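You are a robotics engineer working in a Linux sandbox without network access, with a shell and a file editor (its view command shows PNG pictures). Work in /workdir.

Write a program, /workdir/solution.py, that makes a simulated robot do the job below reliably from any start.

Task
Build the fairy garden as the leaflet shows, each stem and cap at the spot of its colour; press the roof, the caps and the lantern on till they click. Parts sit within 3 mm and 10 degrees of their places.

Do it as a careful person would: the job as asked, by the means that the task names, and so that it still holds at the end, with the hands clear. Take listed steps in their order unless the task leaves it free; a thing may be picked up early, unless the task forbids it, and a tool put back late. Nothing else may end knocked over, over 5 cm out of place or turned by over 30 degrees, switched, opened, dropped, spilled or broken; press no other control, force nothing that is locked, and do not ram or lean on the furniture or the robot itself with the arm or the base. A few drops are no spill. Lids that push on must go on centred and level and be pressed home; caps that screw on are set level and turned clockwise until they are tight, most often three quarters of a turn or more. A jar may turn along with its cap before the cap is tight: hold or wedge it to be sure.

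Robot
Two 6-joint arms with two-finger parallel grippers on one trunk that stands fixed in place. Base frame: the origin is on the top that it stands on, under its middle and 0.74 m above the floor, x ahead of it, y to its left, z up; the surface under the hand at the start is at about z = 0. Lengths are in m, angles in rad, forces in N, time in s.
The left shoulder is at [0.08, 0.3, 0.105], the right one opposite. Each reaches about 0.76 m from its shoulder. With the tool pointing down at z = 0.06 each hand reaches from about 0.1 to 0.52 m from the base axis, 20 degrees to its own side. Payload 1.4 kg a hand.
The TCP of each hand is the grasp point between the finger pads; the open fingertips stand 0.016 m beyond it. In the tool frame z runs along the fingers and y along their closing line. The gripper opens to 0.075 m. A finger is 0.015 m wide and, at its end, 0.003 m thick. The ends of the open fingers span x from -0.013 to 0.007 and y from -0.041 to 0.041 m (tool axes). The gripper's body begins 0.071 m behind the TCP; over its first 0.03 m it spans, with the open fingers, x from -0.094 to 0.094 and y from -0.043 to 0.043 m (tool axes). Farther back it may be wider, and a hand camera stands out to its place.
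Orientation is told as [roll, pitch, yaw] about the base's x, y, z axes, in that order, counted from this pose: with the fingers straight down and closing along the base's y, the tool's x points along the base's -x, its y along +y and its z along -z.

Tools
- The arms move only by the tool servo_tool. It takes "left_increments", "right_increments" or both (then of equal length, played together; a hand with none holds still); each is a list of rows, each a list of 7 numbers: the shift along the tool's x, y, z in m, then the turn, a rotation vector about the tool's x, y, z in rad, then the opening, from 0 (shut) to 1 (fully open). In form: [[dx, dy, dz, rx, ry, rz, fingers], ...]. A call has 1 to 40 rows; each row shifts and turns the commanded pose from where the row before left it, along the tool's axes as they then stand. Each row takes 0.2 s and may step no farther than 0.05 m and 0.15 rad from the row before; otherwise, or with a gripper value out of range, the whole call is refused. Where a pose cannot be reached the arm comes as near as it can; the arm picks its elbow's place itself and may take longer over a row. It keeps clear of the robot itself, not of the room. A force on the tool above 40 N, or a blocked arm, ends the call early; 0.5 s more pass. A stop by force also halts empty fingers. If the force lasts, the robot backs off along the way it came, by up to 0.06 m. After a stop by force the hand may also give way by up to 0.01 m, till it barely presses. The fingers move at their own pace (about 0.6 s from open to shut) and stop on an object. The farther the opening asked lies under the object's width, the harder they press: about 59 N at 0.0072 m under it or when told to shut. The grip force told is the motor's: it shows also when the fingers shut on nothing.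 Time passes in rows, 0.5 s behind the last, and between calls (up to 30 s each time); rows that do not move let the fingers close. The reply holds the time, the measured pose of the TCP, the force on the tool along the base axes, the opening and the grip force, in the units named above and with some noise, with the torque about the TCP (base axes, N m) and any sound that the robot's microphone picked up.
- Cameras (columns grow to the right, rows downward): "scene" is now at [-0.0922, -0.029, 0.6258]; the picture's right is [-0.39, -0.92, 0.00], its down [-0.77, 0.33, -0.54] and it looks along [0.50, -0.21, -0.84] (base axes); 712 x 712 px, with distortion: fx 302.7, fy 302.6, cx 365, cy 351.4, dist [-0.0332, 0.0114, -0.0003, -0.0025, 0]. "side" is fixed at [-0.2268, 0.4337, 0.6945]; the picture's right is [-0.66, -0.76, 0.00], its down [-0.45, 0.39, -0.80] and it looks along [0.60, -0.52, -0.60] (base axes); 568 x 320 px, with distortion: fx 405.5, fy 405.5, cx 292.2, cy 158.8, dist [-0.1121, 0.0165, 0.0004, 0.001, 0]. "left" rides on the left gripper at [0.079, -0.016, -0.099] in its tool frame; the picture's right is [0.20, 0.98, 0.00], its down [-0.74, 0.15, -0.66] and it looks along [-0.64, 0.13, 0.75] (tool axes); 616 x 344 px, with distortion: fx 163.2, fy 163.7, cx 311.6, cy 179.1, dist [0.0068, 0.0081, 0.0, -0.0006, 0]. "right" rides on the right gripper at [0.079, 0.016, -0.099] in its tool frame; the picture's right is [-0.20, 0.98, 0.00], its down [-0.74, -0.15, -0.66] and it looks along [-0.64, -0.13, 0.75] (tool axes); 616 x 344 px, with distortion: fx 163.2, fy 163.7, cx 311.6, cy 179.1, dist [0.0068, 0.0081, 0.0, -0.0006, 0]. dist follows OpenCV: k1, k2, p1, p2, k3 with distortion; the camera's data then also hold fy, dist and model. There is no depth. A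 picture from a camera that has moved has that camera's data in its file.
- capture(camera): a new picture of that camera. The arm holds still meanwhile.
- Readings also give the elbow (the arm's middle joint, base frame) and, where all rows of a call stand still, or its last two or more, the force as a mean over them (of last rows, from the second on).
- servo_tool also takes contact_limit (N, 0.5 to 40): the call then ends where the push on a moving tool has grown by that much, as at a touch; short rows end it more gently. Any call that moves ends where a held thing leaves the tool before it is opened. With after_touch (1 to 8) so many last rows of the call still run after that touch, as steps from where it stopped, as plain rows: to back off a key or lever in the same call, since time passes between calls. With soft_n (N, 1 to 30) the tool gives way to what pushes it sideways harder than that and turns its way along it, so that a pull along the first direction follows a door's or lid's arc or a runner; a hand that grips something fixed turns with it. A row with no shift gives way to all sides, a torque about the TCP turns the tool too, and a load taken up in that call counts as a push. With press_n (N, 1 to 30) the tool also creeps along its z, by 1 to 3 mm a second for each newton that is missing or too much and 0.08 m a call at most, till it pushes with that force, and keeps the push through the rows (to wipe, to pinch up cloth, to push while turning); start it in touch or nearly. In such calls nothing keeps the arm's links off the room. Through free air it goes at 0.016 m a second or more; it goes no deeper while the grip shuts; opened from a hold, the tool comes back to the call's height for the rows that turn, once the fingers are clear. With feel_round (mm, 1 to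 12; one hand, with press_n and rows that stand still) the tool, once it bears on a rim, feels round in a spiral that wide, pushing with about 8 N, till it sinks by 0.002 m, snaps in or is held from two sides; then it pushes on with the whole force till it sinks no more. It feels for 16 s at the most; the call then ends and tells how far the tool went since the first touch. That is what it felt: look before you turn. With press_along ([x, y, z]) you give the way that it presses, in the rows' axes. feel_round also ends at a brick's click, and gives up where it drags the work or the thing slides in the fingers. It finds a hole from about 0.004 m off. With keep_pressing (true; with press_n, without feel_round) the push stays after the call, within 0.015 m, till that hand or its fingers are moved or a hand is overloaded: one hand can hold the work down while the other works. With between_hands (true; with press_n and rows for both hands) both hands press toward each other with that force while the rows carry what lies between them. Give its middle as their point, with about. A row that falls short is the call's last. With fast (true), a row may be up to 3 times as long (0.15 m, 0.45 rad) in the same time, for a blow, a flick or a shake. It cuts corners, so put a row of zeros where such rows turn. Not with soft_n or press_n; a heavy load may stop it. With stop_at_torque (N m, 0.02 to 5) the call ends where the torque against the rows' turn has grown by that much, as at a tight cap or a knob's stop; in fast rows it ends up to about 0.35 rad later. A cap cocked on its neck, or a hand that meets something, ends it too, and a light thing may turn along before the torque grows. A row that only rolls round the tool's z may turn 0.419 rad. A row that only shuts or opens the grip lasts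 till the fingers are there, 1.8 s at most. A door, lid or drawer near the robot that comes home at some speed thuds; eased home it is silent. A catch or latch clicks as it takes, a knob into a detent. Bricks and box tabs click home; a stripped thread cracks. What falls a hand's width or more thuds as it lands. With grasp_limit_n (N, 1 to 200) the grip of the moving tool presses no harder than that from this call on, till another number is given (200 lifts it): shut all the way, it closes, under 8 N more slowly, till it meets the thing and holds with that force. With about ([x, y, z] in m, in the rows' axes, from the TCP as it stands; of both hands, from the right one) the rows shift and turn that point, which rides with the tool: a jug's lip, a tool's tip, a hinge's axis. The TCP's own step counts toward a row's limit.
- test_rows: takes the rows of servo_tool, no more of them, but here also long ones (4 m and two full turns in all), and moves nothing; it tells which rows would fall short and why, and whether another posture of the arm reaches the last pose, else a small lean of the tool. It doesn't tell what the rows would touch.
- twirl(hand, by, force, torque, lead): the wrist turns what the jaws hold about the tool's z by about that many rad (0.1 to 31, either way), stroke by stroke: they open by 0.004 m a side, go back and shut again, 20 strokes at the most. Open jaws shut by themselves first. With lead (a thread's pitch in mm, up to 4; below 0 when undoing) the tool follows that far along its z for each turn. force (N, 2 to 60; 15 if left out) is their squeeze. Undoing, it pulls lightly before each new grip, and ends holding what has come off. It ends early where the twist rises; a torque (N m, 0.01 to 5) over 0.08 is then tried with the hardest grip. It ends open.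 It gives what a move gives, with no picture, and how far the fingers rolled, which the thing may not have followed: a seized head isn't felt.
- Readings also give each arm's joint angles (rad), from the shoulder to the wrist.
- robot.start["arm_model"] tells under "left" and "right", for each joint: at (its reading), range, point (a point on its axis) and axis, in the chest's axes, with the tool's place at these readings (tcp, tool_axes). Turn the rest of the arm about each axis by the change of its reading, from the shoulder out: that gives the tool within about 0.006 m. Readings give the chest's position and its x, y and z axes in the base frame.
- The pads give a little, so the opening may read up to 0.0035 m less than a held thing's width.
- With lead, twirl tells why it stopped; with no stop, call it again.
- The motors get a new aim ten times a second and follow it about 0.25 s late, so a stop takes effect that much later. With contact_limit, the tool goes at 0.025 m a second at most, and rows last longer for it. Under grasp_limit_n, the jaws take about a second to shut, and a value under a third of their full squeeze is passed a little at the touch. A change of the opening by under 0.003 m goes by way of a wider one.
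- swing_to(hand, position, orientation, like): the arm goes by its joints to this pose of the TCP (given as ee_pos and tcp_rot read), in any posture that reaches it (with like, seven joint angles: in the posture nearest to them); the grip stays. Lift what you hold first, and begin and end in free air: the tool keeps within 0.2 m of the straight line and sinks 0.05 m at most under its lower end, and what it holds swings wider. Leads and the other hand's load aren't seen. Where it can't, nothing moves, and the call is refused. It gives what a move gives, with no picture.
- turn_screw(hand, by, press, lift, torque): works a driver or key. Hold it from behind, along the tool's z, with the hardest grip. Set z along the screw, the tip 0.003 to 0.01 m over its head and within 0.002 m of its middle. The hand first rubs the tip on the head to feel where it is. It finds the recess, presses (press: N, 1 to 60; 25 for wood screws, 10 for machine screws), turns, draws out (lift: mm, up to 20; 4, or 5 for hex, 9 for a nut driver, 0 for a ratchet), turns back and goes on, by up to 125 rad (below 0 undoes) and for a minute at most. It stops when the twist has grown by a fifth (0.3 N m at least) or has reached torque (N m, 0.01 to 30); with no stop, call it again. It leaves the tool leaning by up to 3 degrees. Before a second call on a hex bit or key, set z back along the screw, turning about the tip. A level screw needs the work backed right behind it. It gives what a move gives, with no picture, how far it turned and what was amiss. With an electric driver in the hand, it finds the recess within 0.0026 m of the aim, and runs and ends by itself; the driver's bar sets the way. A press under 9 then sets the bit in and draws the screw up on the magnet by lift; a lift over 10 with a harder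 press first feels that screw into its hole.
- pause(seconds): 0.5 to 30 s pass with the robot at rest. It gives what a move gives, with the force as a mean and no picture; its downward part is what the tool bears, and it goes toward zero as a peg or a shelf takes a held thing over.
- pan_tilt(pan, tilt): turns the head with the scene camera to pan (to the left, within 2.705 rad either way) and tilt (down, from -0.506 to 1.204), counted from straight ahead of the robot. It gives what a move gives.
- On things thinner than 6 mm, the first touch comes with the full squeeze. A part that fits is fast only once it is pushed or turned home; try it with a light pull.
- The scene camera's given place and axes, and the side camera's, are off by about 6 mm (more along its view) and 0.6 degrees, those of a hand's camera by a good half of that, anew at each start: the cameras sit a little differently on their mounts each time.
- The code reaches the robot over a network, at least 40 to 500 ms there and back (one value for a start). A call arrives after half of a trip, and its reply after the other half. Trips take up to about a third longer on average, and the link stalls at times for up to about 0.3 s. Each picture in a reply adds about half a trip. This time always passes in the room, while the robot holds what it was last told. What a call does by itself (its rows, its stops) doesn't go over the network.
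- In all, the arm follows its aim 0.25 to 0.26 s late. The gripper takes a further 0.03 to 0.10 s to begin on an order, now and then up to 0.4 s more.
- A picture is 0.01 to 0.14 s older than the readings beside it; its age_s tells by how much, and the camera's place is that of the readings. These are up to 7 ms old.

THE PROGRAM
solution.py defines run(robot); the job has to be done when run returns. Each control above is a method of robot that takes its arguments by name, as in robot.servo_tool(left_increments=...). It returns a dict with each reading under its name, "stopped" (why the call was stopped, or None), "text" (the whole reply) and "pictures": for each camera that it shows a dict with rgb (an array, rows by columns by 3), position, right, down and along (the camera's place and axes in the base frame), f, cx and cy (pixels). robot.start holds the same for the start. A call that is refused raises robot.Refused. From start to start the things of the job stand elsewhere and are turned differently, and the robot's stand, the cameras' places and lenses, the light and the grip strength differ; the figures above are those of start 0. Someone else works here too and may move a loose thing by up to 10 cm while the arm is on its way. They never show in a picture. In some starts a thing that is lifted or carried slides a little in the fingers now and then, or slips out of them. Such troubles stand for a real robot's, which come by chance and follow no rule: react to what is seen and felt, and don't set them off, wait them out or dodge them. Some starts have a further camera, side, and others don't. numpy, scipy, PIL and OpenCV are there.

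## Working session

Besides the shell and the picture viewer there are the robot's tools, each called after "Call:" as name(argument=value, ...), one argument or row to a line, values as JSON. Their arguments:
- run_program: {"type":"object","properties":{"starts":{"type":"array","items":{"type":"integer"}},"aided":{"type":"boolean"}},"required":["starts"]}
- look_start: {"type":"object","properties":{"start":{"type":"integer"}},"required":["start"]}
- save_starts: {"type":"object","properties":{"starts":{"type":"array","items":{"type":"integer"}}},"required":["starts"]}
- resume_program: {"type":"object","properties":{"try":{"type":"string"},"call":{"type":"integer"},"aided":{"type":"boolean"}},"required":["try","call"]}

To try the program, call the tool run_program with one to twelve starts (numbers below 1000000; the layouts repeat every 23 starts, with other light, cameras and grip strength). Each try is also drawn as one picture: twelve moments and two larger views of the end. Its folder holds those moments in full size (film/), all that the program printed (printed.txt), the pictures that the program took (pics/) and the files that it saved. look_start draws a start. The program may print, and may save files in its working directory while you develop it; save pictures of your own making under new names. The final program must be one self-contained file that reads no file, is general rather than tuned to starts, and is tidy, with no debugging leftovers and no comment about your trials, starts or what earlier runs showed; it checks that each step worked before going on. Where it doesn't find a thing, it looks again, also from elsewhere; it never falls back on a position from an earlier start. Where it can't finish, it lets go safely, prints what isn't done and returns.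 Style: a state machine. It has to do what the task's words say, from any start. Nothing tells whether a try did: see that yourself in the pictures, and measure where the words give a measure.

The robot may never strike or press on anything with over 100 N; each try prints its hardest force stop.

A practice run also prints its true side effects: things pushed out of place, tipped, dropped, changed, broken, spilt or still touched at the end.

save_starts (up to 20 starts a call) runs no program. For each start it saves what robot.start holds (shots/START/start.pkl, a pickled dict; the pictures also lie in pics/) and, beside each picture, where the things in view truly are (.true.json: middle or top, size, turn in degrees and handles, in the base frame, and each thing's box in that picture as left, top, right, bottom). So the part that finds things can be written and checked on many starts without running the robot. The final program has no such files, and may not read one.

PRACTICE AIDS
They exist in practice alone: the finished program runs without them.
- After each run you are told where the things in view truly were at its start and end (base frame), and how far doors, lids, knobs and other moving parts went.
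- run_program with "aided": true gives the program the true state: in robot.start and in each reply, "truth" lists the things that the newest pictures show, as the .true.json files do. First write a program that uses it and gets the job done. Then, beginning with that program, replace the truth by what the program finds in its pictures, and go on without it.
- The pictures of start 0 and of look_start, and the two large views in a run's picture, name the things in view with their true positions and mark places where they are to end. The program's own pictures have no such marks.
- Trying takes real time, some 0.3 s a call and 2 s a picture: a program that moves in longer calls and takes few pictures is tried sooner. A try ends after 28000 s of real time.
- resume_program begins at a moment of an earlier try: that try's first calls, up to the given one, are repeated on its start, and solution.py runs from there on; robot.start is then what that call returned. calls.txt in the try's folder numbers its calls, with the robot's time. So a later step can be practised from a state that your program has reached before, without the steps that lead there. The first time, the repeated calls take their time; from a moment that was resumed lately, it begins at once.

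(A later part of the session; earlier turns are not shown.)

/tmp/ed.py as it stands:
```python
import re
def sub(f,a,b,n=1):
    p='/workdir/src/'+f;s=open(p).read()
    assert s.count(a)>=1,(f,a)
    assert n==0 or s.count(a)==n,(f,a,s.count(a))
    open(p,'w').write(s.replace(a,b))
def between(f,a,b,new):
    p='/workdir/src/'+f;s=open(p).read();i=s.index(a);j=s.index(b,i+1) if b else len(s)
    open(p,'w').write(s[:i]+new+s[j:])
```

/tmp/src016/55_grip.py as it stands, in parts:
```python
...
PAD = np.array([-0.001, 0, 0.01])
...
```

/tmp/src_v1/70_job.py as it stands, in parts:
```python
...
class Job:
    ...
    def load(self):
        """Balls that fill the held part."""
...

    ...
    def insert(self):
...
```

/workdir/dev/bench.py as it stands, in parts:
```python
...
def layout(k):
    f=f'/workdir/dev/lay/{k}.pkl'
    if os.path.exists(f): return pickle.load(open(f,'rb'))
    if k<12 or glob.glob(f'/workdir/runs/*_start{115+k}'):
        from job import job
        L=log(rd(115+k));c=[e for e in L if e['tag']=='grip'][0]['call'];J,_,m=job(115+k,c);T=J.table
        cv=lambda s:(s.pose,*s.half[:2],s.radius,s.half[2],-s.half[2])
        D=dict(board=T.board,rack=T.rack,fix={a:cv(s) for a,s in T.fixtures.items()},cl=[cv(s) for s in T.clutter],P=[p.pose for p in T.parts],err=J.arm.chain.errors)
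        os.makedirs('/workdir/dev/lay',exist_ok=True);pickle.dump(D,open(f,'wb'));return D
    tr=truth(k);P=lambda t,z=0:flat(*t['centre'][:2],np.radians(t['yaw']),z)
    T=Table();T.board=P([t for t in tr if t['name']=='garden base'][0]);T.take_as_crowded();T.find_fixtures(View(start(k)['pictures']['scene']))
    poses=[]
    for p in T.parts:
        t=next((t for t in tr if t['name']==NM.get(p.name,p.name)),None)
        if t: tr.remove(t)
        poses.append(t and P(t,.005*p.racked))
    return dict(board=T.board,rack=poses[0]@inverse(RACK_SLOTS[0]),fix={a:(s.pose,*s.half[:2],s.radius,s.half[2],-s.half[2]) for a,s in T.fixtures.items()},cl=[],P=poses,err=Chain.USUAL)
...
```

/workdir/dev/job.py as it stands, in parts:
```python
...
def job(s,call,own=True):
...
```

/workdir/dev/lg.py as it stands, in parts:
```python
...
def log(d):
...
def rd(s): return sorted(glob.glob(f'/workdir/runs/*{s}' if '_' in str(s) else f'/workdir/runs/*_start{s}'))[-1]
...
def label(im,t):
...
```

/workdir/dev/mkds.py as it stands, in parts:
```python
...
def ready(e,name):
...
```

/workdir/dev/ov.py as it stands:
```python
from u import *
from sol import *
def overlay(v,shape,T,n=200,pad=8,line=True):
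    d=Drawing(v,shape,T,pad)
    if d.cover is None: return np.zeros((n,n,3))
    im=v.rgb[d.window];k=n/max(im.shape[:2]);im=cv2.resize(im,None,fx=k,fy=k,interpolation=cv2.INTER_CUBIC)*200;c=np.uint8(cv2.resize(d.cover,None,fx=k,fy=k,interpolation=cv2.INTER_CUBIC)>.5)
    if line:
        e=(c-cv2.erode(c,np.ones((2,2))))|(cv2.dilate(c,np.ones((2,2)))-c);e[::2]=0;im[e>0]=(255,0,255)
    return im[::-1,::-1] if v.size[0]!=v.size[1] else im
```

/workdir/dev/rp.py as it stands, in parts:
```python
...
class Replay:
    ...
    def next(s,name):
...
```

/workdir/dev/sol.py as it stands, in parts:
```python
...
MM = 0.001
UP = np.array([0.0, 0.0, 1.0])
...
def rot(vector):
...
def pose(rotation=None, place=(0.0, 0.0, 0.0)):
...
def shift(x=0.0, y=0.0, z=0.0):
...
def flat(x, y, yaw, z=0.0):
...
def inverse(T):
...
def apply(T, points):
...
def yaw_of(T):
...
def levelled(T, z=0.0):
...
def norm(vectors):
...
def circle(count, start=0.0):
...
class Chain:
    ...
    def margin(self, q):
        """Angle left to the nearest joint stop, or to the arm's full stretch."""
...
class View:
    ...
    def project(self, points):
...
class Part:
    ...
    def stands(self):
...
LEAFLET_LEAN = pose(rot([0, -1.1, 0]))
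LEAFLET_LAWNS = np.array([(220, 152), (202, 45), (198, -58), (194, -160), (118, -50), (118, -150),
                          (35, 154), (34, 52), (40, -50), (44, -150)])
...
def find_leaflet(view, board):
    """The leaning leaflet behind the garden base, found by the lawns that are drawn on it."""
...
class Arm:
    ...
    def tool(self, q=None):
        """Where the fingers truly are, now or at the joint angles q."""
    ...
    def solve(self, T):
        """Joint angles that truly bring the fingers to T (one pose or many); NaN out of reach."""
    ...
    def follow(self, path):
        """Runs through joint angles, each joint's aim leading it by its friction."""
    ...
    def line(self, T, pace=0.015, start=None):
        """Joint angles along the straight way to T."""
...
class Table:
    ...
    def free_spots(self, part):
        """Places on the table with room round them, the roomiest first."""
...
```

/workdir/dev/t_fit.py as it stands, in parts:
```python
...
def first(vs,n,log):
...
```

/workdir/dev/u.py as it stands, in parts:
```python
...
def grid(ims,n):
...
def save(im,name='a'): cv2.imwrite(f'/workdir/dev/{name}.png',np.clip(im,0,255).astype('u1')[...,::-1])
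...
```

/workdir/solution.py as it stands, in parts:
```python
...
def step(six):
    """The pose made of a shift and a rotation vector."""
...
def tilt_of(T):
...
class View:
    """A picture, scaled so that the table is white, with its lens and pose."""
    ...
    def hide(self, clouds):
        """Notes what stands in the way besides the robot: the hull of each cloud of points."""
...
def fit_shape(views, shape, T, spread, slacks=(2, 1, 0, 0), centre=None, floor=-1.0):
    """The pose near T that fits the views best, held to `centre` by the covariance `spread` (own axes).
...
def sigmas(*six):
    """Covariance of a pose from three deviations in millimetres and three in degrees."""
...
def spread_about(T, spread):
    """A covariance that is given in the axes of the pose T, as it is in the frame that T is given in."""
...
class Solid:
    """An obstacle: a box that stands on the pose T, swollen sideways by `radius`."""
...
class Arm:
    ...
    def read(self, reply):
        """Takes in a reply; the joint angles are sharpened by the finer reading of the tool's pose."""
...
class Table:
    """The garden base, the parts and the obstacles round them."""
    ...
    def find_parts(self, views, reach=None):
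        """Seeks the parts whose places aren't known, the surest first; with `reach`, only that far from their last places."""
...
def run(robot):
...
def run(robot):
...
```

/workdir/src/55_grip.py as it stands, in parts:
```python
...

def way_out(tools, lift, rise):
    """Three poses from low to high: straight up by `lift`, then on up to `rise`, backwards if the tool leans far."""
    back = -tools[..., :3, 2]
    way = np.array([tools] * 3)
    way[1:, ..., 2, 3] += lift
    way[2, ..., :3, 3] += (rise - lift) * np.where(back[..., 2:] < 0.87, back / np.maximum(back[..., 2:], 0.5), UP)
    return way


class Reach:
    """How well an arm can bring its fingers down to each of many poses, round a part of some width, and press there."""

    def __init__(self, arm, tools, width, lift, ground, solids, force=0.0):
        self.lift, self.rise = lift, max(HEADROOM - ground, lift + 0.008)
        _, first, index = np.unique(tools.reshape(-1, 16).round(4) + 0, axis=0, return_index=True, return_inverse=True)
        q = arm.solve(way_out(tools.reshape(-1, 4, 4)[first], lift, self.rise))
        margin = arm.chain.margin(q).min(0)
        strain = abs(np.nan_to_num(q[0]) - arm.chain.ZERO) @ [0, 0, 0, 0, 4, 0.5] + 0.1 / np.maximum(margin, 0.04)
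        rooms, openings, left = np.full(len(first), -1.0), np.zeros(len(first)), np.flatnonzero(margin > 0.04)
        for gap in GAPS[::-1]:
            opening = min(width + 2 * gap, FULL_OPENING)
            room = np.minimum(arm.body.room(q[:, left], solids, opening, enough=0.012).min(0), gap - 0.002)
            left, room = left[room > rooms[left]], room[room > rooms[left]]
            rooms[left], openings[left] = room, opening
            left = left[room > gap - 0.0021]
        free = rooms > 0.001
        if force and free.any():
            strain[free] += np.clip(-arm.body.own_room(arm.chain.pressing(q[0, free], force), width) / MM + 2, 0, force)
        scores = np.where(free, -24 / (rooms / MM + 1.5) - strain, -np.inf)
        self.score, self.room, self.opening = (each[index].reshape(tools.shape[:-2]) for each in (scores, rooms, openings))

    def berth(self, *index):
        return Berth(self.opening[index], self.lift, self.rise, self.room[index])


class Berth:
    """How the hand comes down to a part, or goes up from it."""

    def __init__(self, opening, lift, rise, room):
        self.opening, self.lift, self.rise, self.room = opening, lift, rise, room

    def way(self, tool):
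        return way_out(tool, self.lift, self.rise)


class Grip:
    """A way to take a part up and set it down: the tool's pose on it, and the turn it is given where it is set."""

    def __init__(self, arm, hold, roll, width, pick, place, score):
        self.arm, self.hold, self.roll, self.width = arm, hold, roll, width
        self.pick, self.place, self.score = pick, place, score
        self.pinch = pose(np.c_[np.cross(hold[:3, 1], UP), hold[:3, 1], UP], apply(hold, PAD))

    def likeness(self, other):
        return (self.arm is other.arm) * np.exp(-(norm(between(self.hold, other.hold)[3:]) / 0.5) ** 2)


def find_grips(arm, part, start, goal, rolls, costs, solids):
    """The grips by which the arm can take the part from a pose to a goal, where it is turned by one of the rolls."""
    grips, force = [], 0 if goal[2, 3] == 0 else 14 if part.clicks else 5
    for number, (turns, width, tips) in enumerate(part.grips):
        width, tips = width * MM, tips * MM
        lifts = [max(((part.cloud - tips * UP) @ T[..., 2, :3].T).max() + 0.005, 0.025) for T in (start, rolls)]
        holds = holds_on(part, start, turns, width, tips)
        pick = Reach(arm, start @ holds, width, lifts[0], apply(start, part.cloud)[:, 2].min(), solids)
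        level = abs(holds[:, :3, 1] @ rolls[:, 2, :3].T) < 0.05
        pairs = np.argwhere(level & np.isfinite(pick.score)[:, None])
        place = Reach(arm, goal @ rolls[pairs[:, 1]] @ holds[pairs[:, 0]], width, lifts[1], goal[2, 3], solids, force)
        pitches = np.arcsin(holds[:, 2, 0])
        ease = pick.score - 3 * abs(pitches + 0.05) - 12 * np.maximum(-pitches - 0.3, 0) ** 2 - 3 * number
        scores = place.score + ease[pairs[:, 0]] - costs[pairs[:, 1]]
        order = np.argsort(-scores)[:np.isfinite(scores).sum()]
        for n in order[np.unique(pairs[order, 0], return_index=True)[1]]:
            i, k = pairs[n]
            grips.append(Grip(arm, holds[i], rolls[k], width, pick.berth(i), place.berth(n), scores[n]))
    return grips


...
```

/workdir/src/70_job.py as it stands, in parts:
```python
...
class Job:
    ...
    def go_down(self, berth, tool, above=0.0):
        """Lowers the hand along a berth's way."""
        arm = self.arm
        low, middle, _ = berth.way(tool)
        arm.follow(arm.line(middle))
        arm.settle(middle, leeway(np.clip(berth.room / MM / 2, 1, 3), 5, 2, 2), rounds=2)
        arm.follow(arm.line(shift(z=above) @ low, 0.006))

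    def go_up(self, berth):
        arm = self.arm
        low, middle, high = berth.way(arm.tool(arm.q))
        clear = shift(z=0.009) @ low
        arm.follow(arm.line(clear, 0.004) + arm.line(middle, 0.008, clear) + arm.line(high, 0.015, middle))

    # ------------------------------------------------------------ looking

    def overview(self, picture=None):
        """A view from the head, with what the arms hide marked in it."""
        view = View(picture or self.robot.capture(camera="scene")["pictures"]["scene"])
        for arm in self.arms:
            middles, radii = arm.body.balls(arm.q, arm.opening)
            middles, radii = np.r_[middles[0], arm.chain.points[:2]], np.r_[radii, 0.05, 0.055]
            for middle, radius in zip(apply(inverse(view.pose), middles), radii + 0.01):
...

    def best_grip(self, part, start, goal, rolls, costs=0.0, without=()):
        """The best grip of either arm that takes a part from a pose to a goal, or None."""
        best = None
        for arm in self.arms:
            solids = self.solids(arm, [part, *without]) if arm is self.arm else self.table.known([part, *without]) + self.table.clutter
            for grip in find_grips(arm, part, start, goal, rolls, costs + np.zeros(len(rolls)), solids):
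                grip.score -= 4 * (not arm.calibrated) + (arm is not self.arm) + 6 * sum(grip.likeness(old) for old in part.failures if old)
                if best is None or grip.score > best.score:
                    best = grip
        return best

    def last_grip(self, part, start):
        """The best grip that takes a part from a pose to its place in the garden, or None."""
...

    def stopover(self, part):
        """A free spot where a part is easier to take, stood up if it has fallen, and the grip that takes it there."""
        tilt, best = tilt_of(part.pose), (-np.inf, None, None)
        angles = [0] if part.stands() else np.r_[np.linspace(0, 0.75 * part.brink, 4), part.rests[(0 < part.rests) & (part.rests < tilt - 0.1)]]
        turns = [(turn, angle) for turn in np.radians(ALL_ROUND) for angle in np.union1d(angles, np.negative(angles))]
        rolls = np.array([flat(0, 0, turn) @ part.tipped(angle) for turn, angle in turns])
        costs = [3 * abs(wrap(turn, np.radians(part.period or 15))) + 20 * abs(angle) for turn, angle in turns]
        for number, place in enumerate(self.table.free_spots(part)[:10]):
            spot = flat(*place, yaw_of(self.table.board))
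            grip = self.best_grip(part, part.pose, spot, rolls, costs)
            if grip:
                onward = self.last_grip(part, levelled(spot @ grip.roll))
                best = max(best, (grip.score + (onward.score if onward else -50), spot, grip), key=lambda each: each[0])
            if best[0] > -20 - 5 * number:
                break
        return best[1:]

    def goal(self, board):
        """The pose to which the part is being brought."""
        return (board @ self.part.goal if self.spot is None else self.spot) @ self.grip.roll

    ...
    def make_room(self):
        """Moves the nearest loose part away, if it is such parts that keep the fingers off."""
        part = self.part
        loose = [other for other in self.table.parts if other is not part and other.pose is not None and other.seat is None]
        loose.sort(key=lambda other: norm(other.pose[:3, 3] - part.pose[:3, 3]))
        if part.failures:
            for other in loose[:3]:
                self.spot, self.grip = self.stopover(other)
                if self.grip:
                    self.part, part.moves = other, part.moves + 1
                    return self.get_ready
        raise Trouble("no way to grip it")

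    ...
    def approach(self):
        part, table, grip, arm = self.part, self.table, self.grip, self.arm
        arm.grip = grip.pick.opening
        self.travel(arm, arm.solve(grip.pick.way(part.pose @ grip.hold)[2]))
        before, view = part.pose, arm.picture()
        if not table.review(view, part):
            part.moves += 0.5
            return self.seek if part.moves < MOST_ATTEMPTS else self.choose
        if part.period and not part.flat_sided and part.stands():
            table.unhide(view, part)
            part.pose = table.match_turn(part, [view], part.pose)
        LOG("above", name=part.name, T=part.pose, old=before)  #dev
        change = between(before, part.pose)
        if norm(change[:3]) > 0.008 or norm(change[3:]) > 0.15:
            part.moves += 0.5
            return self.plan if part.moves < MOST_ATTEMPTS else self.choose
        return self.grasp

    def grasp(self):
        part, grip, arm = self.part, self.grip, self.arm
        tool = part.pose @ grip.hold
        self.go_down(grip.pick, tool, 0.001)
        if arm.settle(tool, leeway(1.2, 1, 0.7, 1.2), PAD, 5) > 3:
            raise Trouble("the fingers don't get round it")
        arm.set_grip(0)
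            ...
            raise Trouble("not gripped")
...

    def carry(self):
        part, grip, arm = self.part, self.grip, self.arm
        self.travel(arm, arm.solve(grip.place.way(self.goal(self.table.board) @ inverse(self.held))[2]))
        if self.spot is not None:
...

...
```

```bash
cd /workdir && cat > /tmp/e6.py <<'E'
import sys;sys.path.insert(0,'/tmp')
from ed import *
G='55_grip.py';J='70_job.py'
between(G,'def way_out','class Reach','''def way_out(arm, tools, lift, rise):
    """Three postures from low to high: straight up by `lift`, then on up to `rise`, backwards if the tool leans far."""
    back = -tools[..., :3, 2]
    way = np.array([tools] * 3)
    way[1:, ..., 2, 3] += lift
    way[2, ..., :3, 3] += (rise - lift) * np.where(back[..., 2:] < 0.87, back / np.maximum(back[..., 2:], 0.5), UP)
    q = arm.solve(way)
    q[2, ..., 3] = np.minimum(q[2, ..., 3], arm.chain.high[3] - 0.08)
    return q


def pinch_of(hold):
    """The frame between the pads, with y along their closing line and z along the part."""
    return pose(np.c_[np.cross(hold[:3, 1], UP), hold[:3, 1], UP], apply(hold, PAD))


''')
sub(G,'q = arm.solve(way_out(tools.reshape(-1, 4, 4)[first], lift, self.rise))','q = way_out(arm, tools.reshape(-1, 4, 4)[first], lift, self.rise)')
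sub(G,'self.lift, self.rise = lift, max(','self.arm, self.lift, self.rise = arm, lift, max(')
sub(G,'return Berth(self.opening','return Berth(self.arm, self.opening')
sub(G,'''opening, lift, rise, room):
        self.opening, self.lift, self.rise, self.room = opening,''','''arm, opening, lift, rise, room):
        self.arm, self.opening, self.lift, self.rise, self.room = arm, opening,''')
sub(G,'way_out(tool, self','way_out(self.arm, tool, self')
between(G,'class Grip:','    def likeness','''class Grip:
    """A way to take a part up and set it down.

    onset, hold: the tool's pose on the part before and after the fingers shut. roll: the turn it is given where it is set.
    """

    def __init__(self, onset, hold, roll, width, pick, place, score):
        self.arm, self.onset, self.hold, self.pinch, self.roll = pick.arm, onset, hold, pinch_of(hold), roll
        self.width, self.pick, self.place, self.score = width, pick, place, score

''')
sub(G,'''rolls, costs, solids):
    """The grips by which the arm can take the part from a pose to a goal, where it is turned by one of the rolls."""''','''rolls, costs, solids, slant):
    """The grips by which the arm can take the part from a pose to a goal, where it is turned by one of the rolls.

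    slant: the angle at which the fingers' closing line stands to the table at first.
    """''')
sub(G,'''        pick = Reach(arm, start @ holds,''','''        pinches = np.reshape([pinch_of(hold) for hold in holds], (-1, 4, 4)) if slant else np.eye(4)
        onsets = pinches @ pose(rot([slant, 0, 0])) @ inverse(pinches) @ holds
        pick = Reach(arm, start @ onsets,''')
sub(G,'Grip(arm, holds[i],','Grip(onsets[i], holds[i],')
sub(J,'low, middle, _ = berth.way(tool)','middle = shift(z=berth.lift) @ tool')
sub(J,'arm.line(shift(z=above) @ low, 0.006)','arm.line(shift(z=above) @ tool, 0.006)')
between(J,'    def go_up','    # ------------------------------------------------------------ looking','''    def go_up(self, berth):
        arm = self.arm
        low = arm.tool(arm.q)
        clear, middle, high = shift(z=0.009) @ low, shift(z=berth.lift) @ low, berth.way(low)[2]
        path = arm.line(clear, 0.004) + arm.line(middle, 0.008, clear)
        arm.follow(path + (list(np.linspace(path[-1], high, 5)[1:]) if arm.chain.margin(high) > 0 else []))

''')
sub(J,'arm.solve(grip.pick.way(part.pose @ grip.hold)[2])','grip.pick.way(part.pose @ grip.onset)[2]')
sub(J,'tool = part.pose @ grip.hold','tool = part.pose @ grip.onset')
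sub(J,'arm.solve(grip.place.way(self.goal(self.table.board) @ inverse(self.held))[2])','grip.place.way(self.goal(self.table.board) @ inverse(self.held))[2]')
sub(J,'costs=0.0, without=()):','costs=0.0, without=(), slant=0.0):')
sub(J,'costs + np.zeros(len(rolls)), solids)','costs + np.zeros(len(rolls)), solids, slant)')
sub(J,'def stopover(self, part):','def stopover(self, part, without=()):')
between(J,'        for number, place in enumerate(self.table.free_spots','    def goal(self','''        for slant in (0, 0.25, -0.25, 0.45, -0.45):
            for number, place in enumerate(self.table.free_spots(part)[:8]):
                spot = flat(*place, yaw_of(self.table.board))
                grip = self.best_grip(part, part.pose, spot, rolls, costs, without, slant)
                onward = grip and self.last_grip(part, levelled(spot @ grip.roll))
                if onward or grip and not part.stands():
                    best = max(best, (grip.score + (onward.score if onward else -20), spot, grip), key=lambda each: each[0])
                if best[0] > -20 - 5 * number:
                    return best[1:]
        return best[1:]

''')
between(J,'        loose = [other for other in self.table.parts if other is not part','                self.spot, self.grip = self.stopover(other)','''        away = {other: norm(other.pose[:3, 3] - part.pose[:3, 3]) - other.radius for other in self.table.parts
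                if other is not part and other.pose is not None and other.seat is None}
        near = sorted((other for other in away if away[other] < 0.11), key=away.get)
        if part.failures and self.stopover(part, near)[1]:
            for other in near:
''')
E
python3 /tmp/e6.py; ./build.sh rec.py; cd dev;  export OMP_NUM_THREADS=1 OPENBLAS_NUM_THREADS=1; python3 - <<'E'
from bench import *
for k in range(12):
    D=layout(k);print(k,D['board'][:2,3],D['fix']['leaflet'][0][:2,3]-D['board'][:2,3],np.degrees(yaw_of(D['fix']['leaflet'][0])).round(),np.degrees(yaw_of(D['board'])).round(),D['fix']['wall'][0][1,3]+.2-D['board'][1,3],len(D['cl']))
for s in (105,108,109):
    views,scene,B,fx,tr,ch=load(s);L=find_leaflet(scene,B);print(s,B[:2,3],L[:2,3]-B[:2,3],np.degrees(yaw_of(L)))
E
sed -i "s/T.find_fixtures(View(start(k)\['pictures'\]\['scene'\]))/T.find_fixtures(View(start(k)['pictures']['scene']),False);T.fixtures['leaflet']=Solid(shift(*T.board[:2,3]+[.28,0])@LEAFLET_LEAN@shift(.1),.205,.215,0,.006,-.2)/" bench.py
(timeout 570 python3 bench.py "range(0,23,2)" "[0,1,2]" > /tmp/b0.txt 2>&1 &  timeout 570 python3 bench.py "range(1,23,2)" "[0,1,2]" > /tmp/b1.txt 2>&1; wait); cat /tmp/b0.txt /tmp/b1.txt | sed -E 's/ \[[a-z ]+ [rl]-[0-9]+ p[-0-9.]+\]//g' | grep -v "cpu [0-9]*  LEFT \[\]" | cut -c1-400
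```

```text
0 [ 0.327  -0.1895] [0.329  0.0192] 4.0 -78.0 -0.40799000008333325 31
1 [ 0.2589 -0.2839] [0.3888 0.0982] -5.0 -91.0 -0.4139900000833332 35
2 [ 0.2935 -0.3464] [0.3441 0.0434] -3.0 -86.0 -0.39175005207899355 26
3 [ 0.3077 -0.0823] [ 0.3567 -0.0497] 2.0 -83.0 -0.40600000000000025 31
4 [ 0.3477 -0.2888] [ 0.3042 -0.0028] -2.0 -91.0 -0.40799000008333336 31
5 [ 0.3457 -0.1939] [ 0.2986 -0.0693] 6.0 -79.0 -0.39000000000000024 36
6 [ 0.2858 -0.0862] [0.3518 0.0049] -1.0 -89.0 -0.39596000133331577 36
7 [ 0.2587 -0.3394] [0.4017 0.0122] -2.0 -92.0 -0.4099900000833332 35
8 [ 0.2969 -0.2457] [ 0.3043 -0.04  ] 0.0 -84.0 -0.3979900000833333 37
9 [ 0.3346 -0.3905] [0.3043 0.0413] 1.0 -90.0 -0.4099100067497979 29
10 [ 0.268  -0.2835] [0.3916 0.0629] 3.0 -94.0 -0.41199000008333325 37
11 [ 0.2738 -0.3397] [ 0.3943 -0.0437] 1.0 -93.0 -0.40799000008333325 40
105 [ 0.3183 -0.3833] [ 0.19  -0.105] 0.5729577951308228
108 [ 0.3418 -0.2917] [ 0.1775 -0.1125] 3.437746770784936
109 [ 0.3054 -0.3833] [ 0.2175 -0.055 ] 5.1566201561774045
6/0 cpu 7  [bridge r-10 p-0.05 STOP] LEFT []
6/1 cpu 8  [short stem r-18 p-0.75 STOP] LEFT []
6/2 cpu 8  [short stem r-18 p-0.75 STOP] LEFT []
8/0 cpu 7  [yellow cap l-17 p0.15 STOP] LEFT []
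18/0 cpu 6  [bridge r-7 p-0.05 STOP] LEFT []
18/2 cpu 8  [stump r-15 p-0.75 STOP] [bridge r-7 p-0.05 STOP] LEFT []
22/0 cpu 6  [stump r-17 p0.45 STOP] LEFT []
22/1 cpu 6  [stump r-21 p0.60 STOP] LEFT []
22/2 cpu 6  [stump r-18 p0.45 STOP] LEFT []
3/0 cpu 7  [bridge r-11 p0.00 STOP] LEFT []
3/1 cpu 7  [bridge r-14 p0.60 STOP] LEFT []
7/0 cpu 5  LEFT ['lantern']
7/1 cpu 5  LEFT ['lantern']
7/2 cpu 5  LEFT ['lantern']
```

```bash
cd /workdir/dev;  export OMP_NUM_THREADS=1 OPENBLAS_NUM_THREADS=1; cat > t45.py <<'E'
from bench import *
from job import job
ims=[]
def draw(scene,B,tag):
    L=find_leaflet(scene,B);im=np.ascontiguousarray(np.clip(scene.rgb*200*(.6+.4*scene.free[...,None]),0,255).astype('u1'))
    for p in scene.project(apply(L@LEAFLET_LEAN,np.pad(LEAFLET_LAWNS,((0,0),(0,1)))*MM)): cv2.circle(im,np.int32(p),3,(255,0,0),-1)
    print(tag,L[:2,3]);ims.append(label(im[80:400,130:630],tag))
for s in (105,108,109,92):
    views,scene,B,fx,tr,ch=load(s);draw(scene,B,s)
for s in (123,124):
    c=[e for e in log(rd(s)) if e['tag']=='state' and e['state']=='survey'][0]['call'];J,_,m=job(s,c);draw(J.scene,J.table.board,s)
save(grid(ims,3))
E
python3 t45.py
```

```text
105 [ 0.5083 -0.4883]
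108 [ 0.5193 -0.4042]
109 [ 0.5229 -0.4383]
92 [ 0.5218 -0.1757]
123 [ 0.4695 -0.2883]
124 [ 0.5075 -0.3503]
```

View /workdir/dev/a.png

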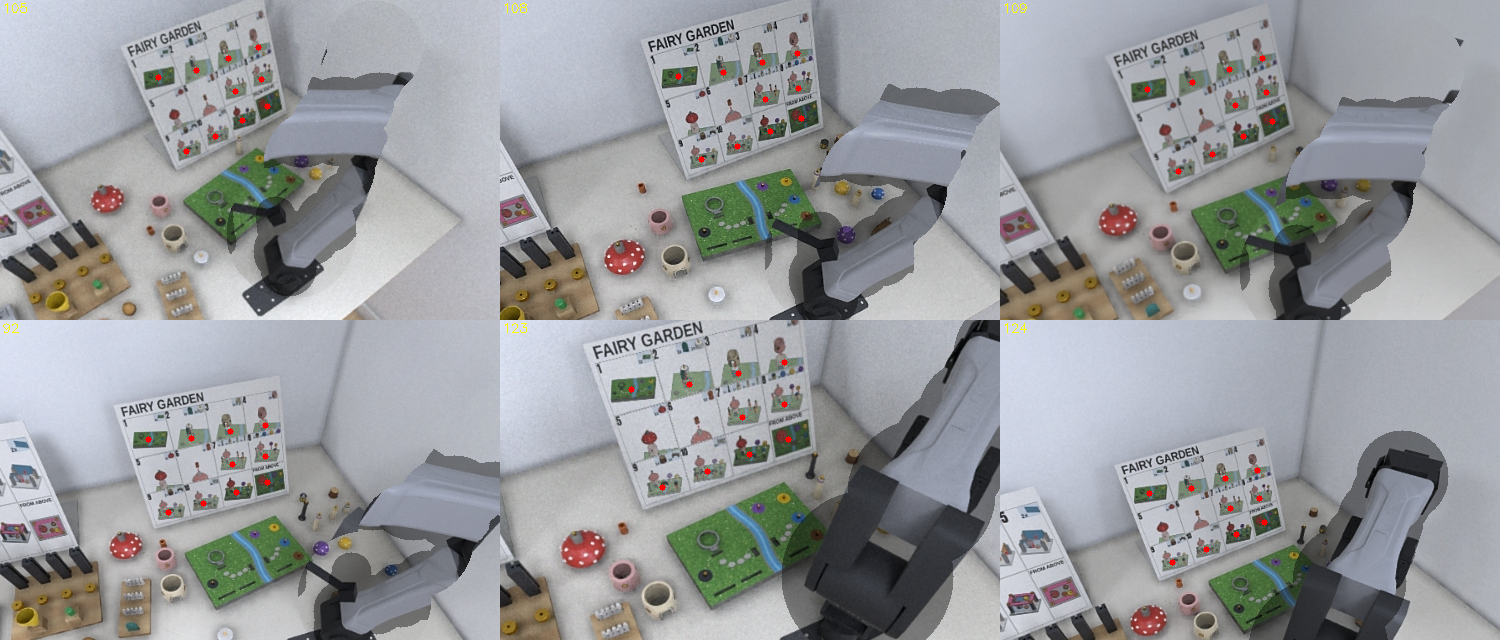

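```bash
cd /workdir/dev;  export OMP_NUM_THREADS=1 OPENBLAS_NUM_THREADS=1; sed -i 's/shift(\*T.board\[:2,3\]+\[.28,0\])/shift(.51,T.board[1,3]-.03)/' bench.py; cat > t46.py <<'E'
# slide check on recorded carry views: false alarms, and recovery from a wrong belief
from mkds import *
import collections
rng=np.random.default_rng(0);out=collections.defaultdict(list)
for e in views():
    if e['st']!='carry' or int(e['s'])%2: continue
    p=ready.K[e['name']];v=ready(e,e['name']);P=e['pinch'];row=[]
    for k in range(3):
        d=[np.zeros(6),np.r_[0,0,rng.uniform(.003,.008),0,0,0],np.r_[rng.normal()*.002,0,rng.uniform(0,.004),0,rng.choice([-1,1])*rng.uniform(.1,.3),0]][k]
        T0=e['held']@P@step(d)@inverse(P)
        A,qa=fit_shape([v],p.shape,T0,spread_about(P,sigmas(1.8,.3,.9,.2,.1,.05)),(2,1,1,0,0,0))
        B,qb=fit_shape([v],p.shape,T0,spread_about(P,sigmas(5,.3,5,.2,15,.05)),(5,4,3,3,2,2,1,1,0,0));qa/=p.usual_fit;qb/=p.usual_fit
        s=between(A@P,B@P);flag=qb>1.1*qa+.05 and (norm(s[:3])>.004 or norm(s[3:])>.08);r=between(e['held']@P,B@P)
        row.append('%s%.2f>%.2f t%+3.0f>%+3.0f d%2.0f'%('*' if flag else ' ',qa,qb,np.degrees(d[4]),np.degrees(r[4]),norm(r[:3])*1e3))
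    out[e['name']].append(' | '.join(row))
for k,v in out.items():
    for r in v[:4]: print(k.ljust(12),r)
E
python3 t46.py > /tmp/o46.txt & cat > t47.py <<'E'
# collects the arguments of find_parts from a recorded try
from lg import *
import types
def grab(s):
    f=f'/tmp/fp{s}.pkl'
    if os.path.exists(f): return pickle.load(open(f,'rb'))
    d=rd(s);m=types.ModuleType('m');exec(compile(open(d+'/solution.py').read().split('# dev tail')[0],'m','exec'),m.__dict__)
    L=log(d);seeks=[i for i,e in enumerate(L) if e['tag']=='state' and e['state'] in('seek','survey')]
    stop=next((e['call'] for e in L[seeks[:6][-1]+1:] if e['tag']=='state'),None)
    R=Replay(d,stop and stop+1,strict=True);m.print=lambda *a:None;m.LOG=lambda *a,**k:None;out=[];fp=m.Table.find_parts
    def g(T,views,reach=None):
        V=[]
        for v in views:
            w=View.__new__(View);w.__dict__.update({a:b for a,b in v.__dict__.items() if a not in('depth','free')});w.rgb=np.uint8(np.round(v.rgb*v.white*255));w.bare=v.bare.astype('f2');V.append(w)
        cv=lambda s:Solid(s.pose,*s.half[:2],s.radius,s.half[2],-s.half[2])
        out.append(dict(n=R.n,views=V,reach=reach,board=T.board,rack=T.rack,fix={a:cv(s) for a,s in T.fixtures.items()},cl=[cv(s) for s in T.clutter],P=[(p.pose,p.last_place,p.seat) for p in T.parts]));fp(T,views,reach)
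    m.Table.find_parts=g
    try: m.run(R)
    except End: pass
    pickle.dump(out,open(f,'wb'));return out
def table(D):
    T=Table();T.board,T.rack,T.fixtures,T.clutter=D['board'],D['rack'],D['fix'],D['cl']
    for p,x in zip(T.parts,D['P']): p.pose,p.last_place,p.seat=x
    for v in D['views']:
        if v.rgb.dtype=='u1': v.rgb=v.rgb.astype('f4')/255/v.white;v.bare=v.bare.astype('f4');v.hide([])
    return T,D['views']
if __name__=='__main__':
  for s in sys.argv[1].split(','):
    for D in grab(s):
        T,V=table(D);got=[];sol.LOG=lambda tag,**k:got.append(k) if tag=='found' else None
        t=time.time();T.find_parts(V,D['reach'])
        print(s,D['n'],D['reach'],'%.0fs'%(time.time()-t),len(got),[(g['name'],round(float(g['quality']),2),g['T'][:3,3].round(3),round(np.degrees(tilt_of(g['T'])))) for g in got if len(got)<5 or g['quality']<.7],'missing',[p.name for p in T.parts if p.pose is None],flush=True)
E
python3 t47.py 118,122,124,117; wait; cat /tmp/o46.txt
```

```text
118 35 None 9s 19 [('short stem', 0.7, array([ 0.366, -0.432,  0.   ]), 0), ('fence', 0.61, array([0.284, 0.203, 0.005]), 0)] missing []
118 81 0.15 3s 1 [('tea light', 0.96, array([0.149, 0.059, 0.   ]), 0)] missing []
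118 148 0.15 6s 1 [('upper storey', 0.78, array([0.369, 0.231, 0.026]), 94)] missing []
118 164 None 7s 1 [('upper storey', 0.77, array([0.37 , 0.228, 0.026]), 94)] missing []
118 172 0.15 5s 1 [('upper storey', 0.72, array([0.37 , 0.231, 0.026]), 94)] missing []
118 188 None 8s 1 [('upper storey', 0.78, array([0.37 , 0.232, 0.026]), 94)] missing []
118 196 0.15 12s 1 [('upper storey', 0.61, array([0.37 , 0.228, 0.026]), 94)] missing []
118 212 None 3s 1 [('upper storey', 0.84, array([0.369, 0.229, 0.026]), 94)] missing []
122 35 None 11s 18 [('fence', 0.5, array([ 0.2  , -0.024,  0.005]), 0)] missing ['lamp post']
122 314 None 2s 1 [('lamp post', 0.71, array([0.449, 0.191, 0.   ]), 0)] missing []
122 338 0.15 3s 1 [('lamp post', 0.62, array([0.416, 0.049, 0.   ]), 0)] missing []
122 932 0.15 6s 2 [('fence', 0.66, array([0.147, 0.009, 0.002]), 90), ('fence', 0.66, array([0.252, 0.102, 0.002]), 90)] missing []
124 35 None 7s 19 [] missing []
124 72 0.15 5s 1 [('lower storey', 0.81, array([ 0.239, -0.205,  0.046]), 180)] missing []
117 35 None 6s 19 [] missing []
117 487 0.15 1s 1 [('stump', 0.98, array([ 0.482, -0.694,  0.   ]), 0)] missing []
117 503 0.15 4s 1 [('bridge', 1.0, array([ 0.132, -0.522,  0.   ]), 0)] missing []
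door          1.62>1.63 t +0> -2 d 2 |  1.43>1.63 t +0> -3 d 3 |  1.57>1.63 t -6> -2 d 3
door          1.64>1.65 t +0> -1 d 0 |  1.61>1.64 t +0> -1 d 1 | *1.42>1.65 t-11> -1 d 0
door          1.65>1.65 t +0> -1 d 0 |  1.60>1.65 t +0> -1 d 1 |  1.50>1.65 t-13> -1 d 0
door          1.58>1.60 t +0> -1 d 2 |  1.41>1.59 t +0> -1 d 1 | *1.39>1.60 t-11> -1 d 2
tea light     1.09>1.06 t +0> +5 d 4 |  1.08>1.06 t +0> +5 d 4 | *0.77>1.06 t-17> +4 d 4
tea light     1.05>1.05 t +0> +5 d 5 |  1.02>1.04 t +0> +5 d 5 |  0.99>1.04 t+15> +5 d 5
tea light     1.11>1.09 t +0>+14 d 5 |  0.96>1.08 t +0> +7 d 2 | *0.94>1.09 t-17>+11 d 3
tea light     1.11>1.11 t +0> +6 d 5 |  1.05>1.11 t +0> +6 d 5 | *0.93>1.11 t-14> +6 d 5
lower storey  1.21>1.21 t +0> +4 d 4 |  1.20>1.21 t +0> +4 d 4 | *1.05>1.21 t+12> +4 d 4
lower storey  1.25>1.23 t +0> +5 d 4 |  1.25>1.23 t +0> +5 d 4 | *1.06>1.23 t+14> +5 d 4
lower storey  1.24>1.22 t +0> +4 d 3 |  1.10>1.22 t +0> +4 d 3 | *0.93>1.22 t+16> +4 d 3
lower storey  1.23>1.22 t +0> +3 d 3 |  1.15>1.22 t +0> +3 d 3 | *0.97>1.22 t-15> +3 d 3
upper storey  1.07>1.00 t +0> +7 d 5 |  0.96>1.00 t +0> +7 d 5 |  0.99>1.00 t -6> +7 d 5
upper storey  1.08>1.06 t +0> +1 d 2 |  1.08>1.06 t +0> +1 d 2 | *0.88>1.06 t+15> +1 d 2
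upper storey  1.13>1.08 t +0> +3 d 3 |  1.12>1.07 t +0> +4 d 4 |  1.02>1.07 t+11> +4 d 3
upper storey  1.12>1.10 t +0> +2 d 2 |  1.00>1.10 t +0> +2 d 2 |  0.98>1.10 t+12> +2 d 2
roof          1.17>1.17 t +0> +0 d 3 |  1.17>1.17 t +0> +0 d 3 |  1.05>1.17 t+17> +1 d 3
roof          1.11>1.11 t +0> -1 d 4 |  1.11>1.11 t +0> -1 d 4 |  0.97>1.11 t-14> -1 d 4
roof          1.15>1.16 t +0> +1 d 4 |  1.15>1.16 t +0> +1 d 4 |  1.08>1.16 t+12> +1 d 4
roof          1.15>1.16 t +0> +3 d 6 |  1.14>1.16 t +0> +2 d 6 |  1.13>1.16 t +7> +3 d 6
chimney pot   1.18>1.18 t +0> -0 d 1 |  1.16>1.19 t +0> -0 d 2 |  1.10>1.18 t-14> -1 d 2
chimney pot   1.26>1.25 t +0> -2 d 0 |  1.21>1.24 t +0> -2 d 0 |  1.15>1.21 t-14> -4 d 1
chimney pot   1.22>1.22 t +0> +0 d 0 |  1.14>1.21 t +0> -1 d 1 |  1.18>1.22 t+16> +1 d 0
chimney pot   1.22>1.22 t +0> -1 d 2 | *0.97>1.22 t +0> -1 d 1 |  1.15>1.22 t +9> -1 d 1
lamp post     1.07>1.06 t +0> +2 d 3 |  1.00>1.07 t +0> +2 d 3 | *0.80>1.06 t-17> +3 d 4
lamp post     1.03>1.03 t +0> +2 d 4 |  0.91>1.03 t +0> +2 d 3 |  0.94>1.04 t-14> +1 d 3
lamp post     1.04>1.04 t +0> +2 d 1 |  1.03>1.04 t +0> +2 d 1 |  1.02>1.04 t+13> +2 d 2
lamp post     1.01>0.99 t +0> +8 d 2 |  0.97>0.98 t +0> +7 d 2 | *0.71>1.00 t-15> +6 d 2
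tall stem     1.14>1.15 t +0> +0 d 3 |  1.07>1.15 t +0> -0 d 3 | *0.82>1.15 t+16> +0 d 3
tall stem     1.12>1.13 t +0> +1 d 0 |  1.08>1.13 t +0> +1 d 1 | *0.89>1.13 t +9> +1 d 1
tall stem     1.16>1.15 t +0> +0 d 5 |  0.75>1.14 t +0> -0 d 6 | *0.99>1.14 t -6> +0 d 5
tall stem     1.15>1.16 t +0> +0 d 1 |  1.11>1.15 t +0> +0 d 1 | *0.99>1.15 t+10> +0 d 1
medium stem   1.15>1.16 t +0> +0 d 4 |  1.16>1.16 t +0> +0 d 5 | *0.98>1.16 t+11> +0 d 4
medium stem   1.10>1.13 t +0> +1 d 1 |  1.11>1.12 t +0> +1 d 1 | *0.90>1.13 t+12> +1 d 1
medium stem   1.16>1.20 t +0> +1 d 1 |  1.17>1.19 t +0> +1 d 2 | *0.91>1.19 t-12> +1 d 2
medium stem   1.13>1.16 t +0> +3 d 1 | *0.69>1.15 t +0> +3 d 0 | *0.92>1.15 t+13> +3 d 0
short stem    1.34>1.35 t +0> +3 d 2 | *0.22>1.34 t +0> +3 d 3 |  1.21>1.34 t -9> +2 d 3
short stem    1.31>1.37 t +0> +2 d 1 |  1.32>1.35 t +0> +2 d 2 | *1.06>1.36 t+12> +2 d 1
short stem    1.40>1.42 t +0> +3 d 3 |  1.40>1.42 t +0> +3 d 3 | *1.14>1.42 t-14> +2 d 3
short stem    1.37>1.41 t +0> +2 d 0 |  1.34>1.41 t +0> +2 d 1 |  1.26>1.41 t+10> +2 d 0
lantern       1.11>1.11 t +0> -1 d 3 |  1.08>1.10 t +0> -1 d 3 |  1.07>1.11 t+10> -1 d 3
lantern       1.09>1.09 t +0> -2 d 0 |  1.06>1.09 t +0> -2 d 2 |  1.00>1.09 t+11> -2 d 1
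lantern       1.04>1.03 t +0> +0 d 1 |  1.00>1.03 t +0> -0 d 1 |  0.96>1.03 t -8> -0 d 1
lantern       1.03>1.02 t +0> -2 d 1 |  0.97>1.03 t +0> -3 d 1 |  0.94>1.02 t-16> -3 d 1
purple cap    1.16>1.14 t +0> +4 d 4 |  1.10>1.13 t +0> +5 d 5 |  1.15>1.15 t-15> +3 d 4
purple cap    1.17>1.11 t +0> +8 d 5 |  1.15>1.10 t +0> +9 d 5 |  1.14>1.10 t +6> +9 d 5
purple cap    1.26>1.21 t +0> +8 d 4 |  1.21>1.19 t +0>+12 d 5 |  1.25>1.23 t-11> +5 d 4
purple cap    1.19>1.16 t +0> +7 d 3 |  1.18>1.16 t +0> +7 d 3 |  1.16>1.17 t-12> +6 d 3
yellow cap    1.17>1.15 t +0> +7 d 2 |  1.07>1.13 t +0> +9 d 3 |  1.13>1.13 t+12> +9 d 3
yellow cap    1.10>1.09 t +0> +4 d 1 |  1.05>1.08 t +0> +5 d 2 |  1.03>1.10 t-15> +4 d 1
yellow cap    1.19>1.19 t +0> +2 d 0 |  1.17>1.18 t +0> +3 d 0 |  1.18>1.19 t-13> +0 d 1
yellow cap    1.15>1.15 t +0> +4 d 0 |  1.02>1.14 t +0> +4 d 1 |  1.12>1.15 t -9> +3 d 0
blue cap      1.20>1.20 t +0> +0 d 2 | *0.54>1.14 t +0>+25 d 3 |  1.07>1.20 t+13> +1 d 3
blue cap      1.14>1.13 t +0>+12 d 3 |  1.13>1.12 t +0>+13 d 3 |  1.11>1.14 t-11>+10 d 3
blue cap      1.04>1.06 t +0> +4 d 1 |  0.97>1.06 t +0> +4 d 1 |  0.94>1.06 t-15> +4 d 1
blue cap      1.19>1.19 t +0> +4 d 1 |  1.07>1.18 t +0> +5 d 0 |  1.12>1.19 t-11> +2 d 2
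stump         1.00>1.00 t +0> -1 d 3 | *0.84>1.00 t +0> -1 d 3 |  0.89>1.00 t -8> -1 d 3
stump         1.03>1.05 t +0> -1 d 3 |  1.04>1.05 t +0> -1 d 4 |  0.98>1.05 t+11> -1 d 4
stump         0.94>0.92 t +0> -1 d 0 |  0.93>0.92 t +0> -2 d 0 |  0.89>0.92 t -7> -2 d 1
stump         1.03>1.03 t +0> -0 d 4 | *0.59>1.03 t +0> -0 d 4 | *0.85>1.03 t+12> -0 d 4
bridge        0.99>1.00 t +0> -0 d 3 |  0.93>0.96 t +0> +4 d 3 |  0.90>0.98 t+14> +1 d 3
bridge        0.99>0.92 t +0>+19 d 7 |  0.96>0.91 t +0>+20 d 6 |  0.92>0.92 t +8>+19 d 6
bridge        1.00>0.96 t +0>+15 d 6 |  0.92>0.96 t +0>+15 d 5 |  0.98>0.97 t-11>+14 d 6
bridge        1.01>0.99 t +0>+12 d 7 |  0.93>0.98 t +0>+13 d 6 |  0.95>0.98 t+10>+13 d 7
fence         1.17>1.02 t +0>+10 d 1 |  0.97>1.02 t +0> +9 d 2 |  1.02>1.02 t +9>+10 d 1
fence         1.27>1.26 t +0> +1 d 1 |  1.07>1.25 t +0> +0 d 1 |  1.14>1.26 t +6> +1 d 0
fence         1.23>1.22 t +0> +1 d 1 |  1.22>1.18 t +0> +1 d 2 |  1.07>1.22 t-15> +0 d 2
fence         1.32>1.31 t +0> +0 d 0 |  1.20>1.33 t +0> -0 d 1 | *1.03>1.32 t +8> -0 d 1
```

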